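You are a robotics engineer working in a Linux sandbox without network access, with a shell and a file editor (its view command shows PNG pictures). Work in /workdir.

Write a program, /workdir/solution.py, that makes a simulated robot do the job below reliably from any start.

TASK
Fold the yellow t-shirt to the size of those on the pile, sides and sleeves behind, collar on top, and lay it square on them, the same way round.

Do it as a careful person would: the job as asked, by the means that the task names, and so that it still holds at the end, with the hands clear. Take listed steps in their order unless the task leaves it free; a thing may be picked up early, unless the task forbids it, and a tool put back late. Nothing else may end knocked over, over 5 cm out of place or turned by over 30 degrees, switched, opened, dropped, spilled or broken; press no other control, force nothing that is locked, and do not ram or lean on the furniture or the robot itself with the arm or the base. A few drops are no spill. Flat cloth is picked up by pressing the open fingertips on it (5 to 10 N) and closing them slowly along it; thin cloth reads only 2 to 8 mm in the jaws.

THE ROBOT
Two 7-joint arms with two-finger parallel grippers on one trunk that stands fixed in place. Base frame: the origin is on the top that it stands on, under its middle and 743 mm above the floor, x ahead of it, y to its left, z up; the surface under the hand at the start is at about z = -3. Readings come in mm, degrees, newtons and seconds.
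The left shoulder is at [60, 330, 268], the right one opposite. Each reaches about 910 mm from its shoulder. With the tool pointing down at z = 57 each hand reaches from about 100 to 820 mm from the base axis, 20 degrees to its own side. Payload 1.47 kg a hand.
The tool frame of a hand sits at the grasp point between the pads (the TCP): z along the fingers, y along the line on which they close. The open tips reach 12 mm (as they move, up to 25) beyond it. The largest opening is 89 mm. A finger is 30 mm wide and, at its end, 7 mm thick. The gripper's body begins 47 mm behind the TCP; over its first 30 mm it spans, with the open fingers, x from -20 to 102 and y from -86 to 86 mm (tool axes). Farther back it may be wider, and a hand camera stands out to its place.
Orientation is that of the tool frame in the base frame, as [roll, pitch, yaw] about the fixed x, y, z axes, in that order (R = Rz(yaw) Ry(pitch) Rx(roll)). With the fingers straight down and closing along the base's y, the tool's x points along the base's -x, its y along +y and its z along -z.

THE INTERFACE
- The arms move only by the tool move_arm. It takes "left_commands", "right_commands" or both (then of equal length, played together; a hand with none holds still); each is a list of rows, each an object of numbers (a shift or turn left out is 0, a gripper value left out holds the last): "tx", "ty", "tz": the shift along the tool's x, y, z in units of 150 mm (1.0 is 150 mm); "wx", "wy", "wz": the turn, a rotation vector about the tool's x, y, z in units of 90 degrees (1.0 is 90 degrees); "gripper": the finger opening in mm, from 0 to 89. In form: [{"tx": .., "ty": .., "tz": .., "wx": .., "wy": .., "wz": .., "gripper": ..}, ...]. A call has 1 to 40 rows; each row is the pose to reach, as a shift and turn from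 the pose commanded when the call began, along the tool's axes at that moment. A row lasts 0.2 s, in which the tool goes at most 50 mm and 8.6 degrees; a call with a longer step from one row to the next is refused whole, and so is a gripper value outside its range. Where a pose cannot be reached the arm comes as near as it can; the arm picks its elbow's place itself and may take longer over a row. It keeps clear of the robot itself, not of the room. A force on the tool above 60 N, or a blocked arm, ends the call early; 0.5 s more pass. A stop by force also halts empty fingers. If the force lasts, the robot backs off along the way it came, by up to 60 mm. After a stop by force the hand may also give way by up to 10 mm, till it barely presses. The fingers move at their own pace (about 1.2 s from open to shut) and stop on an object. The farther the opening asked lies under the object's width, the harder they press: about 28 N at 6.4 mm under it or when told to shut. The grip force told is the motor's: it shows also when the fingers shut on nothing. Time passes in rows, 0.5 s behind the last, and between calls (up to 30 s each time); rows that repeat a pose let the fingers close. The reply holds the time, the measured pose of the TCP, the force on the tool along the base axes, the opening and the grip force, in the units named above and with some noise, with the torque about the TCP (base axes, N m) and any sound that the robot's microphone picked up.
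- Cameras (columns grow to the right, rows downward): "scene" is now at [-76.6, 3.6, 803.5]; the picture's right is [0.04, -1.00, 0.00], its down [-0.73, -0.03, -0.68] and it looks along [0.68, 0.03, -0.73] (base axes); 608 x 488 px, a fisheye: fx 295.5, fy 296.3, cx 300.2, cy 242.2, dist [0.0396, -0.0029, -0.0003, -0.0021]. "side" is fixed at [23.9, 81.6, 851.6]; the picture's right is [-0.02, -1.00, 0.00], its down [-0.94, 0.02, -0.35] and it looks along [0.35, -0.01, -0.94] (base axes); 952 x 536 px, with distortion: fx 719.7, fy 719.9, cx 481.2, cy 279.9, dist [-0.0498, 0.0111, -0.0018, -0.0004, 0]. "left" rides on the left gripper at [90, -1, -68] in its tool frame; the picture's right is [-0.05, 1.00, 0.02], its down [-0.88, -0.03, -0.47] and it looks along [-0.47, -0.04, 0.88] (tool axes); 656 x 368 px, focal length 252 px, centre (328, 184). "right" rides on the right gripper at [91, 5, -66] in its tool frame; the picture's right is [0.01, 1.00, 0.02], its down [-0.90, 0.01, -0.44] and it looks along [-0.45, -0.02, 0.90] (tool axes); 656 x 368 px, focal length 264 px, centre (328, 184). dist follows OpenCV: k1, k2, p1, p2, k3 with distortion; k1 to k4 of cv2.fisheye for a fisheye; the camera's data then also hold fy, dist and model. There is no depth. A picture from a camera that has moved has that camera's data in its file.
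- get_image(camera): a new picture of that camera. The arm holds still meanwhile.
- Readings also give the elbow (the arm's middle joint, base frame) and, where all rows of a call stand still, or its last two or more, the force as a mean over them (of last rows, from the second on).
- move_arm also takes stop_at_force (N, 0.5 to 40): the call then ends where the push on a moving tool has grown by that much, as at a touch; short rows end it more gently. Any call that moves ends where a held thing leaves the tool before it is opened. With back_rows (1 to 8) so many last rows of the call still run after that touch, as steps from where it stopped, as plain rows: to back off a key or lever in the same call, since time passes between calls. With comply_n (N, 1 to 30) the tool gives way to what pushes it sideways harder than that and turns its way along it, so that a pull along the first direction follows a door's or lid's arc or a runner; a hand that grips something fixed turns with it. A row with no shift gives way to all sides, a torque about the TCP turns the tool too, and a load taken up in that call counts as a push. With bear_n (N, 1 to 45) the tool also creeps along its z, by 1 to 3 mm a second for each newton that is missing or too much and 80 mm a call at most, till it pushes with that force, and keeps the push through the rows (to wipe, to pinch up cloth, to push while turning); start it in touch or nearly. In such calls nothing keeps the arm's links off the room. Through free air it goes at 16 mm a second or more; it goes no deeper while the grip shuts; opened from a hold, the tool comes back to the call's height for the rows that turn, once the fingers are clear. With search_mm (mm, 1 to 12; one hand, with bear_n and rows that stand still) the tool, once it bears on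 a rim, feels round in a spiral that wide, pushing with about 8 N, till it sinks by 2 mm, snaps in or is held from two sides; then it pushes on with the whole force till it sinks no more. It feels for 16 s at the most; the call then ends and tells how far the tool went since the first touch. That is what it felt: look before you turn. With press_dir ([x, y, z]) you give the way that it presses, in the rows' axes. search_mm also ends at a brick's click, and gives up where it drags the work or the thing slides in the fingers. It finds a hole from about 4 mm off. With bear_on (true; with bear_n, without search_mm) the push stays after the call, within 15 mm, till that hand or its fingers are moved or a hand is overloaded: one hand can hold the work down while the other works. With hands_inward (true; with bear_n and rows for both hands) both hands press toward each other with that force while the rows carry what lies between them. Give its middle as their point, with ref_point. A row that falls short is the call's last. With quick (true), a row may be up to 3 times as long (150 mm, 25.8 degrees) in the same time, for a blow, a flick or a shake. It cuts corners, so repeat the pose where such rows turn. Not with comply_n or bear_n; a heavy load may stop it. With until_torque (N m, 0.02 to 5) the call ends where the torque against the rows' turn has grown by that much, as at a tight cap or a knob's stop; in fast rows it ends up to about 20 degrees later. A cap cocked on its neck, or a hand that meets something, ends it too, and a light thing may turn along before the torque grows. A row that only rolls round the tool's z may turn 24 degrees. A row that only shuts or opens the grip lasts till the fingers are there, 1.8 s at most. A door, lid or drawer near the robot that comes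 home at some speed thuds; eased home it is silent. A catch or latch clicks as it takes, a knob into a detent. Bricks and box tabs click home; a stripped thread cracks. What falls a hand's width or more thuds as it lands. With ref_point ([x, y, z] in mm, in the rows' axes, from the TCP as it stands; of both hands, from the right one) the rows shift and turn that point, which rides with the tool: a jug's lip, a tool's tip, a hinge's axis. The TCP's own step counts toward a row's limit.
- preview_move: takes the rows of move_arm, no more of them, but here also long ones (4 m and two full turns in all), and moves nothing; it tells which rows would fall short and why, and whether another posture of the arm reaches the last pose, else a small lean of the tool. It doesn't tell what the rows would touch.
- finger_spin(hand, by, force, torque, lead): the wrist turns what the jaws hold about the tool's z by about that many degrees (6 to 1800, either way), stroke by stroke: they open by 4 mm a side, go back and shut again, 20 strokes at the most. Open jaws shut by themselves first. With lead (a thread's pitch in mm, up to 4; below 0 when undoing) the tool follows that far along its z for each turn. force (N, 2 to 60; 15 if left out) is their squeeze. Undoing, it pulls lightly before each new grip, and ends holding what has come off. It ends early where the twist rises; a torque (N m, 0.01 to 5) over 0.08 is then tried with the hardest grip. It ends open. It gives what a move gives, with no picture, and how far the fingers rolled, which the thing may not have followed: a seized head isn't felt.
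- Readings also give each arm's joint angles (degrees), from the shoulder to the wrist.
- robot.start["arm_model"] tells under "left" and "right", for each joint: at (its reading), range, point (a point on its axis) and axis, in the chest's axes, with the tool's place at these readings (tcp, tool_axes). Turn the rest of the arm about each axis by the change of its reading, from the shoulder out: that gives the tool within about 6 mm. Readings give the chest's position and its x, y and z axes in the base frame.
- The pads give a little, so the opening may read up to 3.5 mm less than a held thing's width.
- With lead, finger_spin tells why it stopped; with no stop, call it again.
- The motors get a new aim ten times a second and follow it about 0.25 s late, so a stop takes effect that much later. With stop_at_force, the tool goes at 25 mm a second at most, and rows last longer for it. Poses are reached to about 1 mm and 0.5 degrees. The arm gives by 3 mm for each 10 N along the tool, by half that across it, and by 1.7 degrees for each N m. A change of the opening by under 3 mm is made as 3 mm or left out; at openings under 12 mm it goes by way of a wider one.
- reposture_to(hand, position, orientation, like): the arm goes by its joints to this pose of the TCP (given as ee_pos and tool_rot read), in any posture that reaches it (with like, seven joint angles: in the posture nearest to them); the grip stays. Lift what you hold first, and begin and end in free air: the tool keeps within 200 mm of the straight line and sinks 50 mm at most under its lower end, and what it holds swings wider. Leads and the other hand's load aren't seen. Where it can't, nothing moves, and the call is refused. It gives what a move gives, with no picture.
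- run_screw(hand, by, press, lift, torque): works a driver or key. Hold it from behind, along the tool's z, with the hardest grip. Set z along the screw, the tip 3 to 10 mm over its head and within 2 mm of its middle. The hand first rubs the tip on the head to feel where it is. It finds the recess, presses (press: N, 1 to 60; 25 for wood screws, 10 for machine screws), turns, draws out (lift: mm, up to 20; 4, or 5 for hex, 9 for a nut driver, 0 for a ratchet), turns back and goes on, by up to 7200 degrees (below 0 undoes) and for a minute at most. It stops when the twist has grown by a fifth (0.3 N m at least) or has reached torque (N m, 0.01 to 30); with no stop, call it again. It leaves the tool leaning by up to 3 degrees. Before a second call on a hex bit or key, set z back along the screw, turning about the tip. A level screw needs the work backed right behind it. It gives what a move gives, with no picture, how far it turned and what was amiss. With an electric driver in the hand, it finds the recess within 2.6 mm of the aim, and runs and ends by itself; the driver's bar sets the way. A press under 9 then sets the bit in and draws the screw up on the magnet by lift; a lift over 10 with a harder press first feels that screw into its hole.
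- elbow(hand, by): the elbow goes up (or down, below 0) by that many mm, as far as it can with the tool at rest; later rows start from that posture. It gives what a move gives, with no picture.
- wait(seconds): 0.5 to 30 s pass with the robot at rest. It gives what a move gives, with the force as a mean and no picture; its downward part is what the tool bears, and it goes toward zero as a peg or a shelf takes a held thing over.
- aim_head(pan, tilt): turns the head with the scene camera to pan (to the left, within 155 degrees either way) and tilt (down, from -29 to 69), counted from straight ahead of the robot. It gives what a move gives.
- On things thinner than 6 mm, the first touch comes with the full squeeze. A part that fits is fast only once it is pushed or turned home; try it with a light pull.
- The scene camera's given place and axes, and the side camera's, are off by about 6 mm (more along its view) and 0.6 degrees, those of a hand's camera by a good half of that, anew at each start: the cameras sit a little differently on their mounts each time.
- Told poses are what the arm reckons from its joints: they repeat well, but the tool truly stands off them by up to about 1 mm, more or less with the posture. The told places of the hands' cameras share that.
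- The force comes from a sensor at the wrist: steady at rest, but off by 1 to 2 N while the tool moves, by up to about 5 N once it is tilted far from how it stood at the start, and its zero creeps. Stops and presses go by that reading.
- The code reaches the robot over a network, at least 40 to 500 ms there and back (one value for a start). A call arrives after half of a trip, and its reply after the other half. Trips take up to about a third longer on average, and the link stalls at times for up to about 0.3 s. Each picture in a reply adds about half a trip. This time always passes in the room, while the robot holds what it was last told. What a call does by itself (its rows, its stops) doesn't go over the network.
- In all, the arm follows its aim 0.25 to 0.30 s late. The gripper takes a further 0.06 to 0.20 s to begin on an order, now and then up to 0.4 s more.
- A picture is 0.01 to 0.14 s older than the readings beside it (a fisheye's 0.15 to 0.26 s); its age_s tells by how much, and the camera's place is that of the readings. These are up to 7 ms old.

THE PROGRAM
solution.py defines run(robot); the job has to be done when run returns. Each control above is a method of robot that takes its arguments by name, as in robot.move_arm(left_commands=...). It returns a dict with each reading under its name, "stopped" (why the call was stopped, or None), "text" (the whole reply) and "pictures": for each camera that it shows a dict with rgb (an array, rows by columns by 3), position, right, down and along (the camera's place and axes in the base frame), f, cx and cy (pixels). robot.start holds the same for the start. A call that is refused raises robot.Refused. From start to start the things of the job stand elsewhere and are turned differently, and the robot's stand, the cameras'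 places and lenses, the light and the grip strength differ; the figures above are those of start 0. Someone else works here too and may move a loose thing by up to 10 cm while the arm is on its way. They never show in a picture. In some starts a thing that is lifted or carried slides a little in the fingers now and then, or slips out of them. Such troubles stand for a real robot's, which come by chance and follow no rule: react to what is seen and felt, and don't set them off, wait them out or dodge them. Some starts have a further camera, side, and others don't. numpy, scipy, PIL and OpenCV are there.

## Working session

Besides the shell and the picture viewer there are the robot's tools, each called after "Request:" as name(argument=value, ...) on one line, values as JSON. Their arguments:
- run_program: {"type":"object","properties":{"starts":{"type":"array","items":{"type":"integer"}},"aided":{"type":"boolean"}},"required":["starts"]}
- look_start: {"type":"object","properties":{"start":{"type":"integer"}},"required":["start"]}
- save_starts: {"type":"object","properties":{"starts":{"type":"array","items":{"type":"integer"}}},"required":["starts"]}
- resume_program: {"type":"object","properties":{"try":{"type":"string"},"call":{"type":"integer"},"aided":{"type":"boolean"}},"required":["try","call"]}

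Start 0 reads:
time_s: 0.0
left_ee_pos: [457.9, 273.8, 245.0]
left_tool_rot: [-179.8, 0.1, -180.0]
left_force: [0.0, 0.0, 0.0]
left_ft_torque: [0.0, 0.0, 0.0]
left_grip_width: 88.8
left_finger_force: 0.1
left_joint angles: [88.2, -41.7, -64.5, 125.8, -37.8, 78.0, -140.1]
left_elbow: [102.0, 509.1, 502.0]
right_ee_pos: [377.6, -103.5, 308.8]
right_tool_rot: [-180.0, 0.0, 180.0]
right_force: [0.0, 0.0, 0.0]
right_ft_torque: [0.0, 0.0, 0.0]
right_grip_width: 88.8
right_finger_force: 0.1
right_joint angles: [54.0, -18.1, -15.9, 121.3, -5.1, 76.2, -139.9]
right_elbow: [46.1, -373.0, 561.8]
chest position: [-0.1, -0.1, 268.1]
chest axes: [[1.0, 0.0001, 0.0], [-0.0001, 1.0, 0.0], [0.0, 0.0, 1.0]]
head pan, tilt: [2.4, 47.3]
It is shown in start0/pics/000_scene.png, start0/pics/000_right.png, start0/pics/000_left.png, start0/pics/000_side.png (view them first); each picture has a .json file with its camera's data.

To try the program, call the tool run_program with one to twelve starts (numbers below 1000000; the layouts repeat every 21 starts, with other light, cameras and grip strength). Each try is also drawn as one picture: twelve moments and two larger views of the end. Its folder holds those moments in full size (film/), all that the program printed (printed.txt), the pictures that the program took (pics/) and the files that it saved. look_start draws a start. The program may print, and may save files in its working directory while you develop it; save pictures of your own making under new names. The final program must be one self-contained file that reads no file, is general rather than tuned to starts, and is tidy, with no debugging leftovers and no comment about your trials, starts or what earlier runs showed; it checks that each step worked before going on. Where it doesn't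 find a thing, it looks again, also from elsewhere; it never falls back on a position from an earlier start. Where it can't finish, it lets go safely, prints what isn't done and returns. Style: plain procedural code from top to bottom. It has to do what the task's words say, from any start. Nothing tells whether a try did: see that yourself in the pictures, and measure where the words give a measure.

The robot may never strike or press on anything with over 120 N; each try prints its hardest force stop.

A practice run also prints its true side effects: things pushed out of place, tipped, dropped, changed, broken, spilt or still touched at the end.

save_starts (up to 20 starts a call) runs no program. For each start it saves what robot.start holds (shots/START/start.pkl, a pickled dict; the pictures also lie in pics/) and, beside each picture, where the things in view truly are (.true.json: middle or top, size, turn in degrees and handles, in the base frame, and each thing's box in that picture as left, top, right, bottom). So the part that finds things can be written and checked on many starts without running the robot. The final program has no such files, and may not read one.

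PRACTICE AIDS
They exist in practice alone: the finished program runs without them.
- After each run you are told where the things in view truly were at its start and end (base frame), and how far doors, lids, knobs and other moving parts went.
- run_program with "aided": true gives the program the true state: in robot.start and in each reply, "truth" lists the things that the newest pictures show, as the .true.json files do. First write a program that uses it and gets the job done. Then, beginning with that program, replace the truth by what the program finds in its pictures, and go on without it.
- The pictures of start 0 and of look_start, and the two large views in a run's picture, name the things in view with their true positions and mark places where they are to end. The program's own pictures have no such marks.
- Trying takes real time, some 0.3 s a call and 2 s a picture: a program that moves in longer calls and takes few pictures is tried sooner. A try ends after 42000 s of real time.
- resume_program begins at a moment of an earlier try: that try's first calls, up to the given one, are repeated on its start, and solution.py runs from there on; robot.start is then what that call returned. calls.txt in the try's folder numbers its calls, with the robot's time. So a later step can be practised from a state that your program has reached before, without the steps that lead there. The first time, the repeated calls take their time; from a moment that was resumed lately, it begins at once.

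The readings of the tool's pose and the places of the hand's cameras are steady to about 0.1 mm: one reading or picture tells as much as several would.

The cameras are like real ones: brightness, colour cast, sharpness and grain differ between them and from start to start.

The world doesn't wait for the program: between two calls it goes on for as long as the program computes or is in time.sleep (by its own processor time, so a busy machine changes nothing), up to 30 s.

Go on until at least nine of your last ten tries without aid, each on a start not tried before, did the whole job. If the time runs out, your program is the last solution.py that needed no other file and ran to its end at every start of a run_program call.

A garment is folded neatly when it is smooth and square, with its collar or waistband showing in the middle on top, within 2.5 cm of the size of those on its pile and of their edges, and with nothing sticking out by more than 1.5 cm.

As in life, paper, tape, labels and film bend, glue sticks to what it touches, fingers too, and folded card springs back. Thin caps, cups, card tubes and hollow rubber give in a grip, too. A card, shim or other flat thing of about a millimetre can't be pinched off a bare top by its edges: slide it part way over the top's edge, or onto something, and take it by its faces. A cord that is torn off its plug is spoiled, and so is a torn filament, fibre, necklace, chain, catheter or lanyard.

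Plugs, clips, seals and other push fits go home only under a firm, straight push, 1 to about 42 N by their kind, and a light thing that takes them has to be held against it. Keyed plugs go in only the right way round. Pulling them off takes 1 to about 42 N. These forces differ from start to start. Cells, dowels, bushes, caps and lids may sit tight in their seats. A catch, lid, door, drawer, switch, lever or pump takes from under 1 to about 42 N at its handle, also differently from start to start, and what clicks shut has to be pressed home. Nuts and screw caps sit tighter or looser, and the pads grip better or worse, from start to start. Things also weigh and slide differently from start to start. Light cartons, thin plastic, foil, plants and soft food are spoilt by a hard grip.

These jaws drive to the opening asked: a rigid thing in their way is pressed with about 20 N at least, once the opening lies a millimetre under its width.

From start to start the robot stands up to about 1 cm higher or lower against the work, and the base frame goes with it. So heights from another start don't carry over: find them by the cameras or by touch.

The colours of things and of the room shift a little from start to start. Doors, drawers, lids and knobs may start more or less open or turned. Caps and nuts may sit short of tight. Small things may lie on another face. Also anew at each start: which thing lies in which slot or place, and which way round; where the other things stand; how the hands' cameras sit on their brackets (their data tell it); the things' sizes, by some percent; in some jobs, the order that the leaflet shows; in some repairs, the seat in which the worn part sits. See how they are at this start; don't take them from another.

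```bash
cd /workdir; ls -laR . | head -50; cat start0/pics/*.json; nproc; free -g; python3 -c "import cv2, scipy, numpy; print(cv2.__version__, scipy.__version__, numpy.__version__)"
```

```text
.:
total 16
drwxr-xr-x  4 agent agent 4096 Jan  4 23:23 .
drwxr-xr-x 22 root  root  4096 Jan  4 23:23 ..
drwxr-xr-x  2 agent agent 4096 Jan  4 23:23 pics
drwxr-xr-x  3 agent agent 4096 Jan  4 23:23 start0

./pics:
total 8
drwxr-xr-x 2 agent agent 4096 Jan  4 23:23 .
drwxr-xr-x 4 agent agent 4096 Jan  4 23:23 ..

./start0:
total 12
drwxr-xr-x 3 agent agent 4096 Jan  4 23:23 .
drwxr-xr-x 4 agent agent 4096 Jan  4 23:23 ..
drwxr-xr-x 2 agent agent 4096 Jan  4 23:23 pics

./start0/pics:
total 1848
drwxr-xr-x 2 agent agent   4096 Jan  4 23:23 .
drwxr-xr-x 3 agent agent   4096 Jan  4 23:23 ..
-rw-r--r-- 1 agent agent    195 Jan  1  1970 000_left.json
-rw-r--r-- 1 agent agent 330054 Jan  1  1970 000_left.png
-rw-r--r-- 1 agent agent    196 Jan  1  1970 000_right.json
-rw-r--r-- 1 agent agent 349580 Jan  1  1970 000_right.png
-rw-r--r-- 1 agent agent    270 Jan  1  1970 000_scene.json
-rw-r--r-- 1 agent agent 431795 Jan  1  1970 000_scene.png
-rw-r--r-- 1 agent agent    273 Jan  1  1970 000_side.json
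-rw-r--r-- 1 agent agent 748101 Jan  1  1970 000_side.png
{"position": [368.1, 272.5, 311.7], "right": [0.0529, 0.9982, -0.0272], "down": [0.8823, -0.034, 0.4695], "along": [0.4677, -0.0488, -0.8825], "f": 252.0, "cx": 328.0, "cy": 184.0, "age_s": 0.04}{"position": [285.9, -99.1, 375.4], "right": [-0.0044, 0.9997, -0.023], "down": [0.8957, 0.0142, 0.4446], "along": [0.4448, -0.0187, -0.8954], "f": 264.4, "cx": 328.0, "cy": 184.0, "age_s": 0.042}{"position": [-76.6, 3.6, 803.5], "right": [0.0426, -0.9991, 0.0], "down": [-0.7338, -0.0313, -0.6787], "along": [0.678, 0.0289, -0.7345], "f": 295.5, "cx": 300.2, "cy": 242.2, "fy": 296.3, "dist": [0.0396, -0.0029, -0.0003, -0.0021], "model": "fisheye", "age_s": 0.243}{"position": [23.9, 81.6, 851.6], "right": [-0.022, -0.9998, 0.0], "down": [-0.9359, 0.0206, -0.3517], "along": [0.3516, -0.0077, -0.9361], "f": 719.7, "cx": 481.2, "cy": 279.9, "fy": 719.9, "dist": [-0.0498, 0.0111, -0.0018, -0.0004, 0], "model": "radial", "age_s": 0.021}2
               total        used        free      shared  buff/cache   available
Mem:               3           0           3           0           0           3
Swap:              0           0           0
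4.12.0 1.16.1 2.3.5
```

View /workdir/start0/pics/000_scene.png

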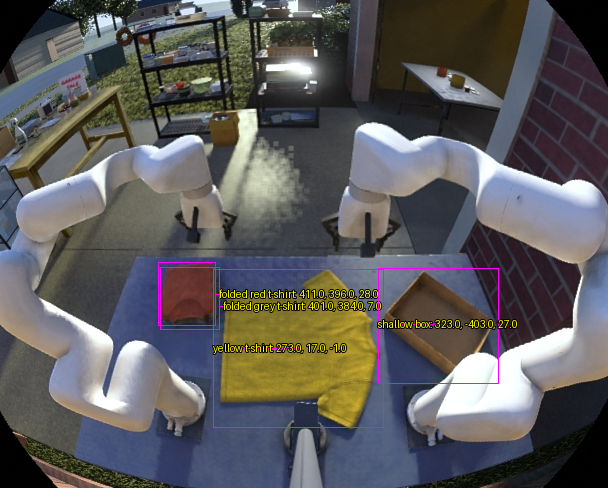

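View /workdir/start0/pics/000_side.png

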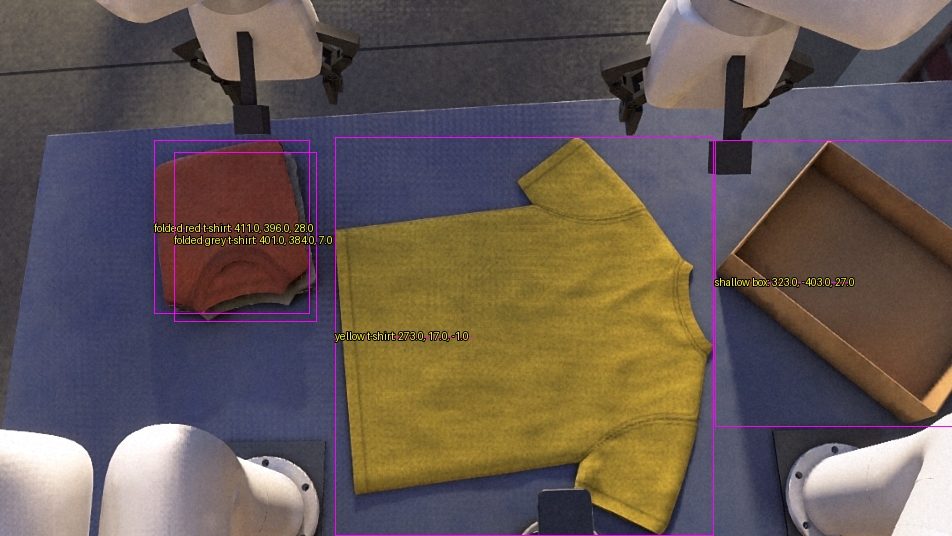

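View /workdir/start0/pics/000_left.png

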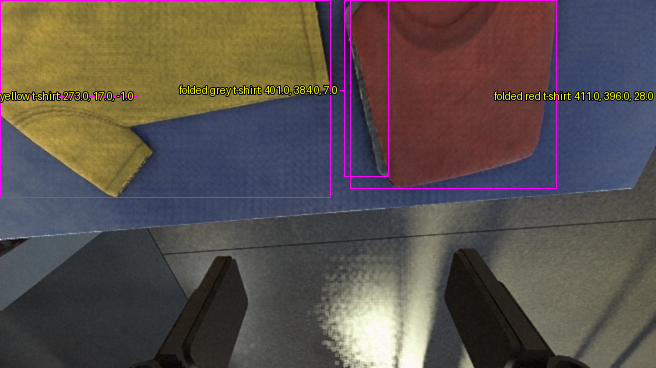

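View /workdir/start0/pics/000_right.png

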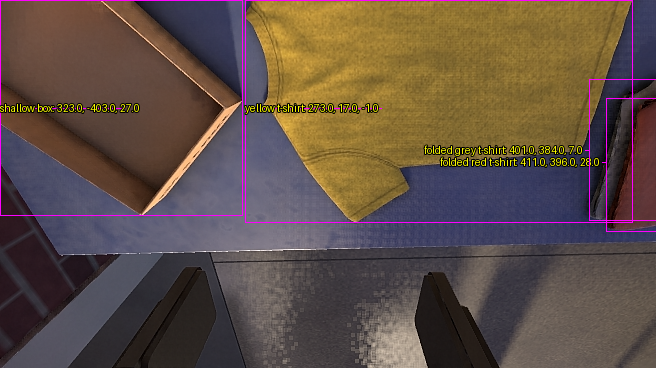

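Request:
save_starts(starts=[0,1,2,3,4,5,6,7,8,9,10,11,12,13,14,15,16,17,18,19])

```text
shots/0: start.pkl, pics/000_scene.true.json, pics/000_right.true.json, pics/000_left.true.json, pics/000_side.true.json
shots/1: start.pkl, pics/000_scene.true.json, pics/000_right.true.json, pics/000_left.true.json, pics/000_side.true.json
shots/2: start.pkl, pics/000_scene.true.json, pics/000_right.true.json, pics/000_left.true.json, pics/000_side.true.json
shots/3: start.pkl, pics/000_scene.true.json, pics/000_right.true.json, pics/000_left.true.json, pics/000_side.true.json
shots/4: start.pkl, pics/000_scene.true.json, pics/000_right.true.json, pics/000_left.true.json, pics/000_side.true.json
shots/5: start.pkl, pics/000_scene.true.json, pics/000_right.true.json, pics/000_left.true.json, pics/000_side.true.json
shots/6: start.pkl, pics/000_scene.true.json, pics/000_right.true.json, pics/000_left.true.json, pics/000_side.true.json
shots/7: start.pkl, pics/000_scene.true.json, pics/000_right.true.json, pics/000_left.true.json, pics/000_side.true.json
shots/8: start.pkl, pics/000_scene.true.json, pics/000_right.true.json, pics/000_left.true.json, pics/000_side.true.json
shots/9: start.pkl, pics/000_scene.true.json, pics/000_right.true.json, pics/000_left.true.json, pics/000_side.true.json
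shots/10: start.pkl, pics/000_scene.true.json, pics/000_right.true.json, pics/000_left.true.json, pics/000_side.true.json
shots/11: start.pkl, pics/000_scene.true.json, pics/000_right.true.json, pics/000_left.true.json, pics/000_side.true.json
shots/12: start.pkl, pics/000_scene.true.json, pics/000_right.true.json, pics/000_left.true.json, pics/000_side.true.json
shots/13: start.pkl, pics/000_scene.true.json, pics/000_right.true.json, pics/000_left.true.json, pics/000_side.true.json
shots/14: start.pkl, pics/000_scene.true.json, pics/000_right.true.json, pics/000_left.true.json, pics/000_side.true.json
shots/15: start.pkl, pics/000_scene.true.json, pics/000_right.true.json, pics/000_left.true.json, pics/000_side.true.json
shots/16: start.pkl, pics/000_scene.true.json, pics/000_right.true.json, pics/000_left.true.json, pics/000_side.true.json
shots/17: start.pkl, pics/000_scene.true.json, pics/000_right.true.json, pics/000_left.true.json, pics/000_side.true.json
shots/18: start.pkl, pics/000_scene.true.json, pics/000_right.true.json, pics/000_left.true.json, pics/000_side.true.json
shots/19: start.pkl, pics/000_scene.true.json, pics/000_right.true.json, pics/000_left.true.json, pics/000_side.true.json
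```

Request:
save_starts(starts=[20,21,22,23,24,25,26,27,28,29,30,31,32,33,34,35,36,37,38,39])

```text
shots/20: start.pkl, pics/000_scene.true.json, pics/000_right.true.json, pics/000_left.true.json, pics/000_side.true.json
shots/21: start.pkl, pics/000_scene.true.json, pics/000_right.true.json, pics/000_left.true.json, pics/000_side.true.json
shots/22: start.pkl, pics/000_scene.true.json, pics/000_right.true.json, pics/000_left.true.json, pics/000_side.true.json
shots/23: start.pkl, pics/000_scene.true.json, pics/000_right.true.json, pics/000_left.true.json, pics/000_side.true.json
shots/24: start.pkl, pics/000_scene.true.json, pics/000_right.true.json, pics/000_left.true.json, pics/000_side.true.json
shots/25: start.pkl, pics/000_scene.true.json, pics/000_right.true.json, pics/000_left.true.json, pics/000_side.true.json
shots/26: start.pkl, pics/000_scene.true.json, pics/000_right.true.json, pics/000_left.true.json, pics/000_side.true.json
shots/27: start.pkl, pics/000_scene.true.json, pics/000_right.true.json, pics/000_left.true.json, pics/000_side.true.json
shots/28: start.pkl, pics/000_scene.true.json, pics/000_right.true.json, pics/000_left.true.json, pics/000_side.true.json
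shots/29: start.pkl, pics/000_scene.true.json, pics/000_right.true.json, pics/000_left.true.json, pics/000_side.true.json
shots/30: start.pkl, pics/000_scene.true.json, pics/000_right.true.json, pics/000_left.true.json, pics/000_side.true.json
shots/31: start.pkl, pics/000_scene.true.json, pics/000_right.true.json, pics/000_left.true.json, pics/000_side.true.json
shots/32: start.pkl, pics/000_scene.true.json, pics/000_right.true.json, pics/000_left.true.json, pics/000_side.true.json
shots/33: start.pkl, pics/000_scene.true.json, pics/000_right.true.json, pics/000_left.true.json, pics/000_side.true.json
shots/34: start.pkl, pics/000_scene.true.json, pics/000_right.true.json, pics/000_left.true.json, pics/000_side.true.json
shots/35: start.pkl, pics/000_scene.true.json, pics/000_right.true.json, pics/000_left.true.json, pics/000_side.true.json
shots/36: start.pkl, pics/000_scene.true.json, pics/000_right.true.json, pics/000_left.true.json, pics/000_side.true.json
shots/37: start.pkl, pics/000_scene.true.json, pics/000_right.true.json, pics/000_left.true.json, pics/000_side.true.json
shots/38: start.pkl, pics/000_scene.true.json, pics/000_right.true.json, pics/000_left.true.json, pics/000_side.true.json
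shots/39: start.pkl, pics/000_scene.true.json, pics/000_right.true.json, pics/000_left.true.json, pics/000_side.true.json
```

```bash
cd /workdir; ls shots/0 shots/0/pics; cat shots/0/pics/000_scene.true.json; python3 -c "
import pickle
d=pickle.load(open('shots/0/start.pkl','rb'))
for k,v in d.items():
    if k=='pictures':
        for c,p in v.items(): print(c,{a:(b if a!='rgb' else b.shape) for a,b in p.items()})
    else: print(k,v)
"
```

```text
shots/0:
pics
start.pkl

shots/0/pics:
000_left.json
000_left.png
000_left.true.json
000_right.json
000_right.png
000_right.true.json
000_scene.json
000_scene.png
000_scene.true.json
000_side.json
000_side.png
000_side.true.json
{"time_s": 0.0, "things": [{"name": "yellow t-shirt", "centre": [273.0, 17.0, -1.0], "corners": [[537.0, -67.0, -1.0], [411.0, 267.0, -1.0], [81.0, 227.0, -2.0], [36.0, -126.0, 0.0]], "top_z": 7.0, "own_corners": [[81.0, 227.0, -2.0], [411.0, 267.0, -1.0], [537.0, -67.0, -1.0], [36.0, -126.0, 0.0]], "lies_open": 1.0, "neck": [297.0, -184.0, -2.0], "box": [213, 269, 383, 427]}, {"name": "folded red t-shirt", "centre": [411.0, 396.0, 28.0], "size": [189.0, 229.0, 21.0], "yaw": 103.0, "tilt": 0, "foot_top_z": [17.0, 38.0], "box": [158, 262, 215, 325]}, {"name": "folded grey t-shirt", "centre": [401.0, 384.0, 7.0], "size": [189.0, 229.0, 21.0], "yaw": 100.0, "tilt": 0, "foot_top_z": [-6.0, 19.0], "box": [160, 267, 219, 329]}, {"name": "shallow box", "centre": [323.0, -403.0, 27.0], "size": [220.0, 290.0, 60.0], "yaw": 136.0, "tilt": 0, "foot_top_z": [-3.0, 57.0], "box": [378, 268, 498, 383]}]}stopped None
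text time_s: 0.0
left_ee_pos: [457.9, 273.8, 245.0]
left_tool_rot: [-179.8, 0.1, -180.0]
left_force: [0.0, 0.0, 0.0]
left_ft_torque: [0.0, 0.0, 0.0]
left_grip_width: 88.8
left_finger_force: 0.1
left_joint angles: [88.2, -41.7, -64.5, 125.8, -37.8, 78.0, -140.1]
left_elbow: [102.0, 509.1, 502.0]
right_ee_pos: [377.6, -103.5, 308.8]
right_tool_rot: [-180.0, 0.0, 180.0]
right_force: [0.0, 0.0, 0.0]
right_ft_torque: [0.0, 0.0, 0.0]
right_grip_width: 88.8
right_finger_force: 0.1
right_joint angles: [54.0, -18.1, -15.9, 121.3, -5.1, 76.2, -139.9]
right_elbow: [46.1, -373.0, 561.8]
chest position: [-0.1, -0.1, 268.1]
chest axes: [[1.0, 0.0001, 0.0], [-0.0001, 1.0, 0.0], [0.0, 0.0, 1.0]]
head pan, tilt: [2.4, 47.3]
time_s 0.0
left_ee_pos [457.9, 273.8, 245.0]
left_tool_rot [-179.8, 0.1, -180.0]
left_force [0.0, 0.0, 0.0]
left_ft_torque [0.0, 0.0, 0.0]
left_grip_width 88.8
left_finger_force 0.1
left_joint angles [88.2, -41.7, -64.5, 125.8, -37.8, 78.0, -140.1]
left_elbow [102.0, 509.1, 502.0]
right_ee_pos [377.6, -103.5, 308.8]
right_tool_rot [-180.0, 0.0, 180.0]
right_force [0.0, 0.0, 0.0]
right_ft_torque [0.0, 0.0, 0.0]
right_grip_width 88.8
right_finger_force 0.1
right_joint angles [54.0, -18.1, -15.9, 121.3, -5.1, 76.2, -139.9]
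right_elbow [46.1, -373.0, 561.8]
chest position [-0.1, -0.1, 268.1]
chest axes [[1.0, 0.0001, 0.0], [-0.0001, 1.0, 0.0], [0.0, 0.0, 1.0]]
head pan, tilt [2.4, 47.3]
scene {'position': array([-76.6,   3.6, 803.5]), 'right': array([ 0.0426, -0.9991,  0.    ]), 'down': array([-0.7338, -0.0313, -0.6787]), 'along': array([ 0.678 ,  0.0289, -0.7345]), 'f': 295.5, 'cx': 300.2, 'cy': 242.2, 'fy': 296.3, 'dist': array([ 0.0396, -0.0029, -0.0003, -0.0021]), 'model': 'fisheye', 'age_s': 0.243, 'rgb': (488, 608, 3)}
right {'position': array([285.9, -99.1, 375.4]), 'right': array([-0.0044,  0.9997, -0.023 ]), 'down': array([0.8957, 0.0142, 0.4446]), 'along': array([ 0.4448, -0.0187, -0.8954]), 'f': 264.4, 'cx': 328.0, 'cy': 184.0, 'age_s': 0.042, 'rgb': (368, 656, 3)}
left {'position': array([368.1, 272.5, 311.7]), 'right': array([ 0.0529,  0.9982, -0.0272]), 'down': array([ 0.8823, -0.034 ,  0.4695]), 'along': array([ 0.4677, -0.0488, -0.8825]), 'f': 252.0, 'cx': 328.0, 'cy': 184.0, 'age_s': 0.04, 'rgb': (368, 656, 3)}
side {'position': array([ 23.9,  81.6, 851.6]), 'right': array([-0.022 , -0.9998,  0.    ]), 'down': array([-0.9359,  0.0206, -0.3517]), 'along': array([ 0.3516, -0.0077, -0.9361]), 'f': 719.7, 'cx': 481.2, 'cy': 279.9, 'fy': 719.9, 'dist': array([-0.0498,  0.0111, -0.0018, -0.0004,  0.    ]), 'model': 'radial', 'age_s': 0.021, 'rgb': (536, 952, 3)}
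arm_model {'left': {'at': [88.23, -41.7, -64.51, 125.84, -37.78, 78.0, -140.14], 'range': [[-175.0, 175.0], [-116.0, 118.0], [-175.0, 175.0], [-3.0, 181.0], [-175.0, 175.0], [-95.0, 178.0], [-175.0, 175.0]], 'point': [[60.0, 330.0, 0.0], [60.0, 330.0, 0.0], [54.0, 524.8, 218.8], [101.9, 509.4, 233.8], [399.3, 323.1, 223.5], [399.3, 323.1, 223.5], [457.9, 274.2, 126.7]], 'axis': [[0.0, 0.0, -1.0], [0.9995, 0.0309, 0.0], [0.0206, -0.6649, -0.7467], [0.4094, 0.687, -0.6004], [-0.7515, 0.6271, 0.2051], [0.6406, 0.7679, -0.001], [-0.0016, 0.0026, 1.0]], 'slides': [False, False, False, False, False, False, False], 'tcp': [458.1, 273.8, -23.1], 'tool_axes': [[-1.0, -0.0005, -0.0016], [-0.0005, 1.0, -0.0026], [0.0016, -0.0026, -1.0]]}, 'right': {'at': [54.05, -18.14, -15.92, 121.31, -5.08, 76.21, -139.88], 'range': [[-175.0, 175.0], [-116.0, 118.0], [-175.0, 175.0], [-3.0, 181.0], [-175.0, 175.0], [-95.0, 178.0], [-175.0, 175.0]], 'point': [[60.0, -330.0, 0.0], [60.0, -330.0, 0.0], [6.4, -403.9, 278.5], [46.3, -373.5, 294.2], [319.2, -152.6, 287.7], [319.2, -152.6, 287.7], [377.4, -103.7, 190.7]], 'axis': [[0.0, 0.0, 1.0], [-0.8095, 0.5871, 0.0], [-0.1828, -0.2521, 0.9503], [-0.6254, 0.7756, 0.0854], [0.7431, 0.6254, -0.238], [-0.6441, 0.765, -0.0006], [0.0007, -0.0002, -1.0]], 'slides': [False, False, False, False, False, False, False], 'tcp': [377.5, -103.7, 40.9], 'tool_axes': [[-1.0, 0.0004, -0.0007], [0.0004, 1.0, -0.0002], [0.0007, -0.0002, -1.0]]}}
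```

```bash
cd /workdir; mkdir -p dev; cat > dev/mont.py <<'E'
import sys,cv2,numpy as np
def montage(ims,cols,w=None,labels=None):
    out=[]
    for i,im in enumerate(ims):
        if w: im=cv2.resize(im,(w,int(im.shape[0]*w/im.shape[1])),interpolation=cv2.INTER_AREA)
        im=im.copy()
        if labels: cv2.putText(im,str(labels[i]),(5,20),0,0.6,(255,255,255),2)
        out.append(im)
    h=max(i.shape[0] for i in out); w=max(i.shape[1] for i in out)
    rows=(len(out)+cols-1)//cols
    M=np.zeros((rows*h,cols*w,3),np.uint8)
    for i,im in enumerate(out):
        M[i//cols*h:i//cols*h+im.shape[0],i%cols*w:i%cols*w+im.shape[1]]=im
    return M
if __name__=='__main__':
    o,cols,w=sys.argv[1],int(sys.argv[2]),int(sys.argv[3]); fs=sys.argv[4:]
    cv2.imwrite(o,montage([cv2.imread(f) for f in fs],cols,w,[f.replace('/pics','').replace('.png','')[-28:] for f in fs]))
E
python3 dev/mont.py dev/m1.png 3 630 $(for i in $(seq 0 11); do echo shots/$i/pics/000_side.png; done); python3 dev/mont.py dev/m2.png 3 630 $(for i in $(seq 12 23); do echo shots/$i/pics/000_side.png; done)
```

```text
(no output)
```

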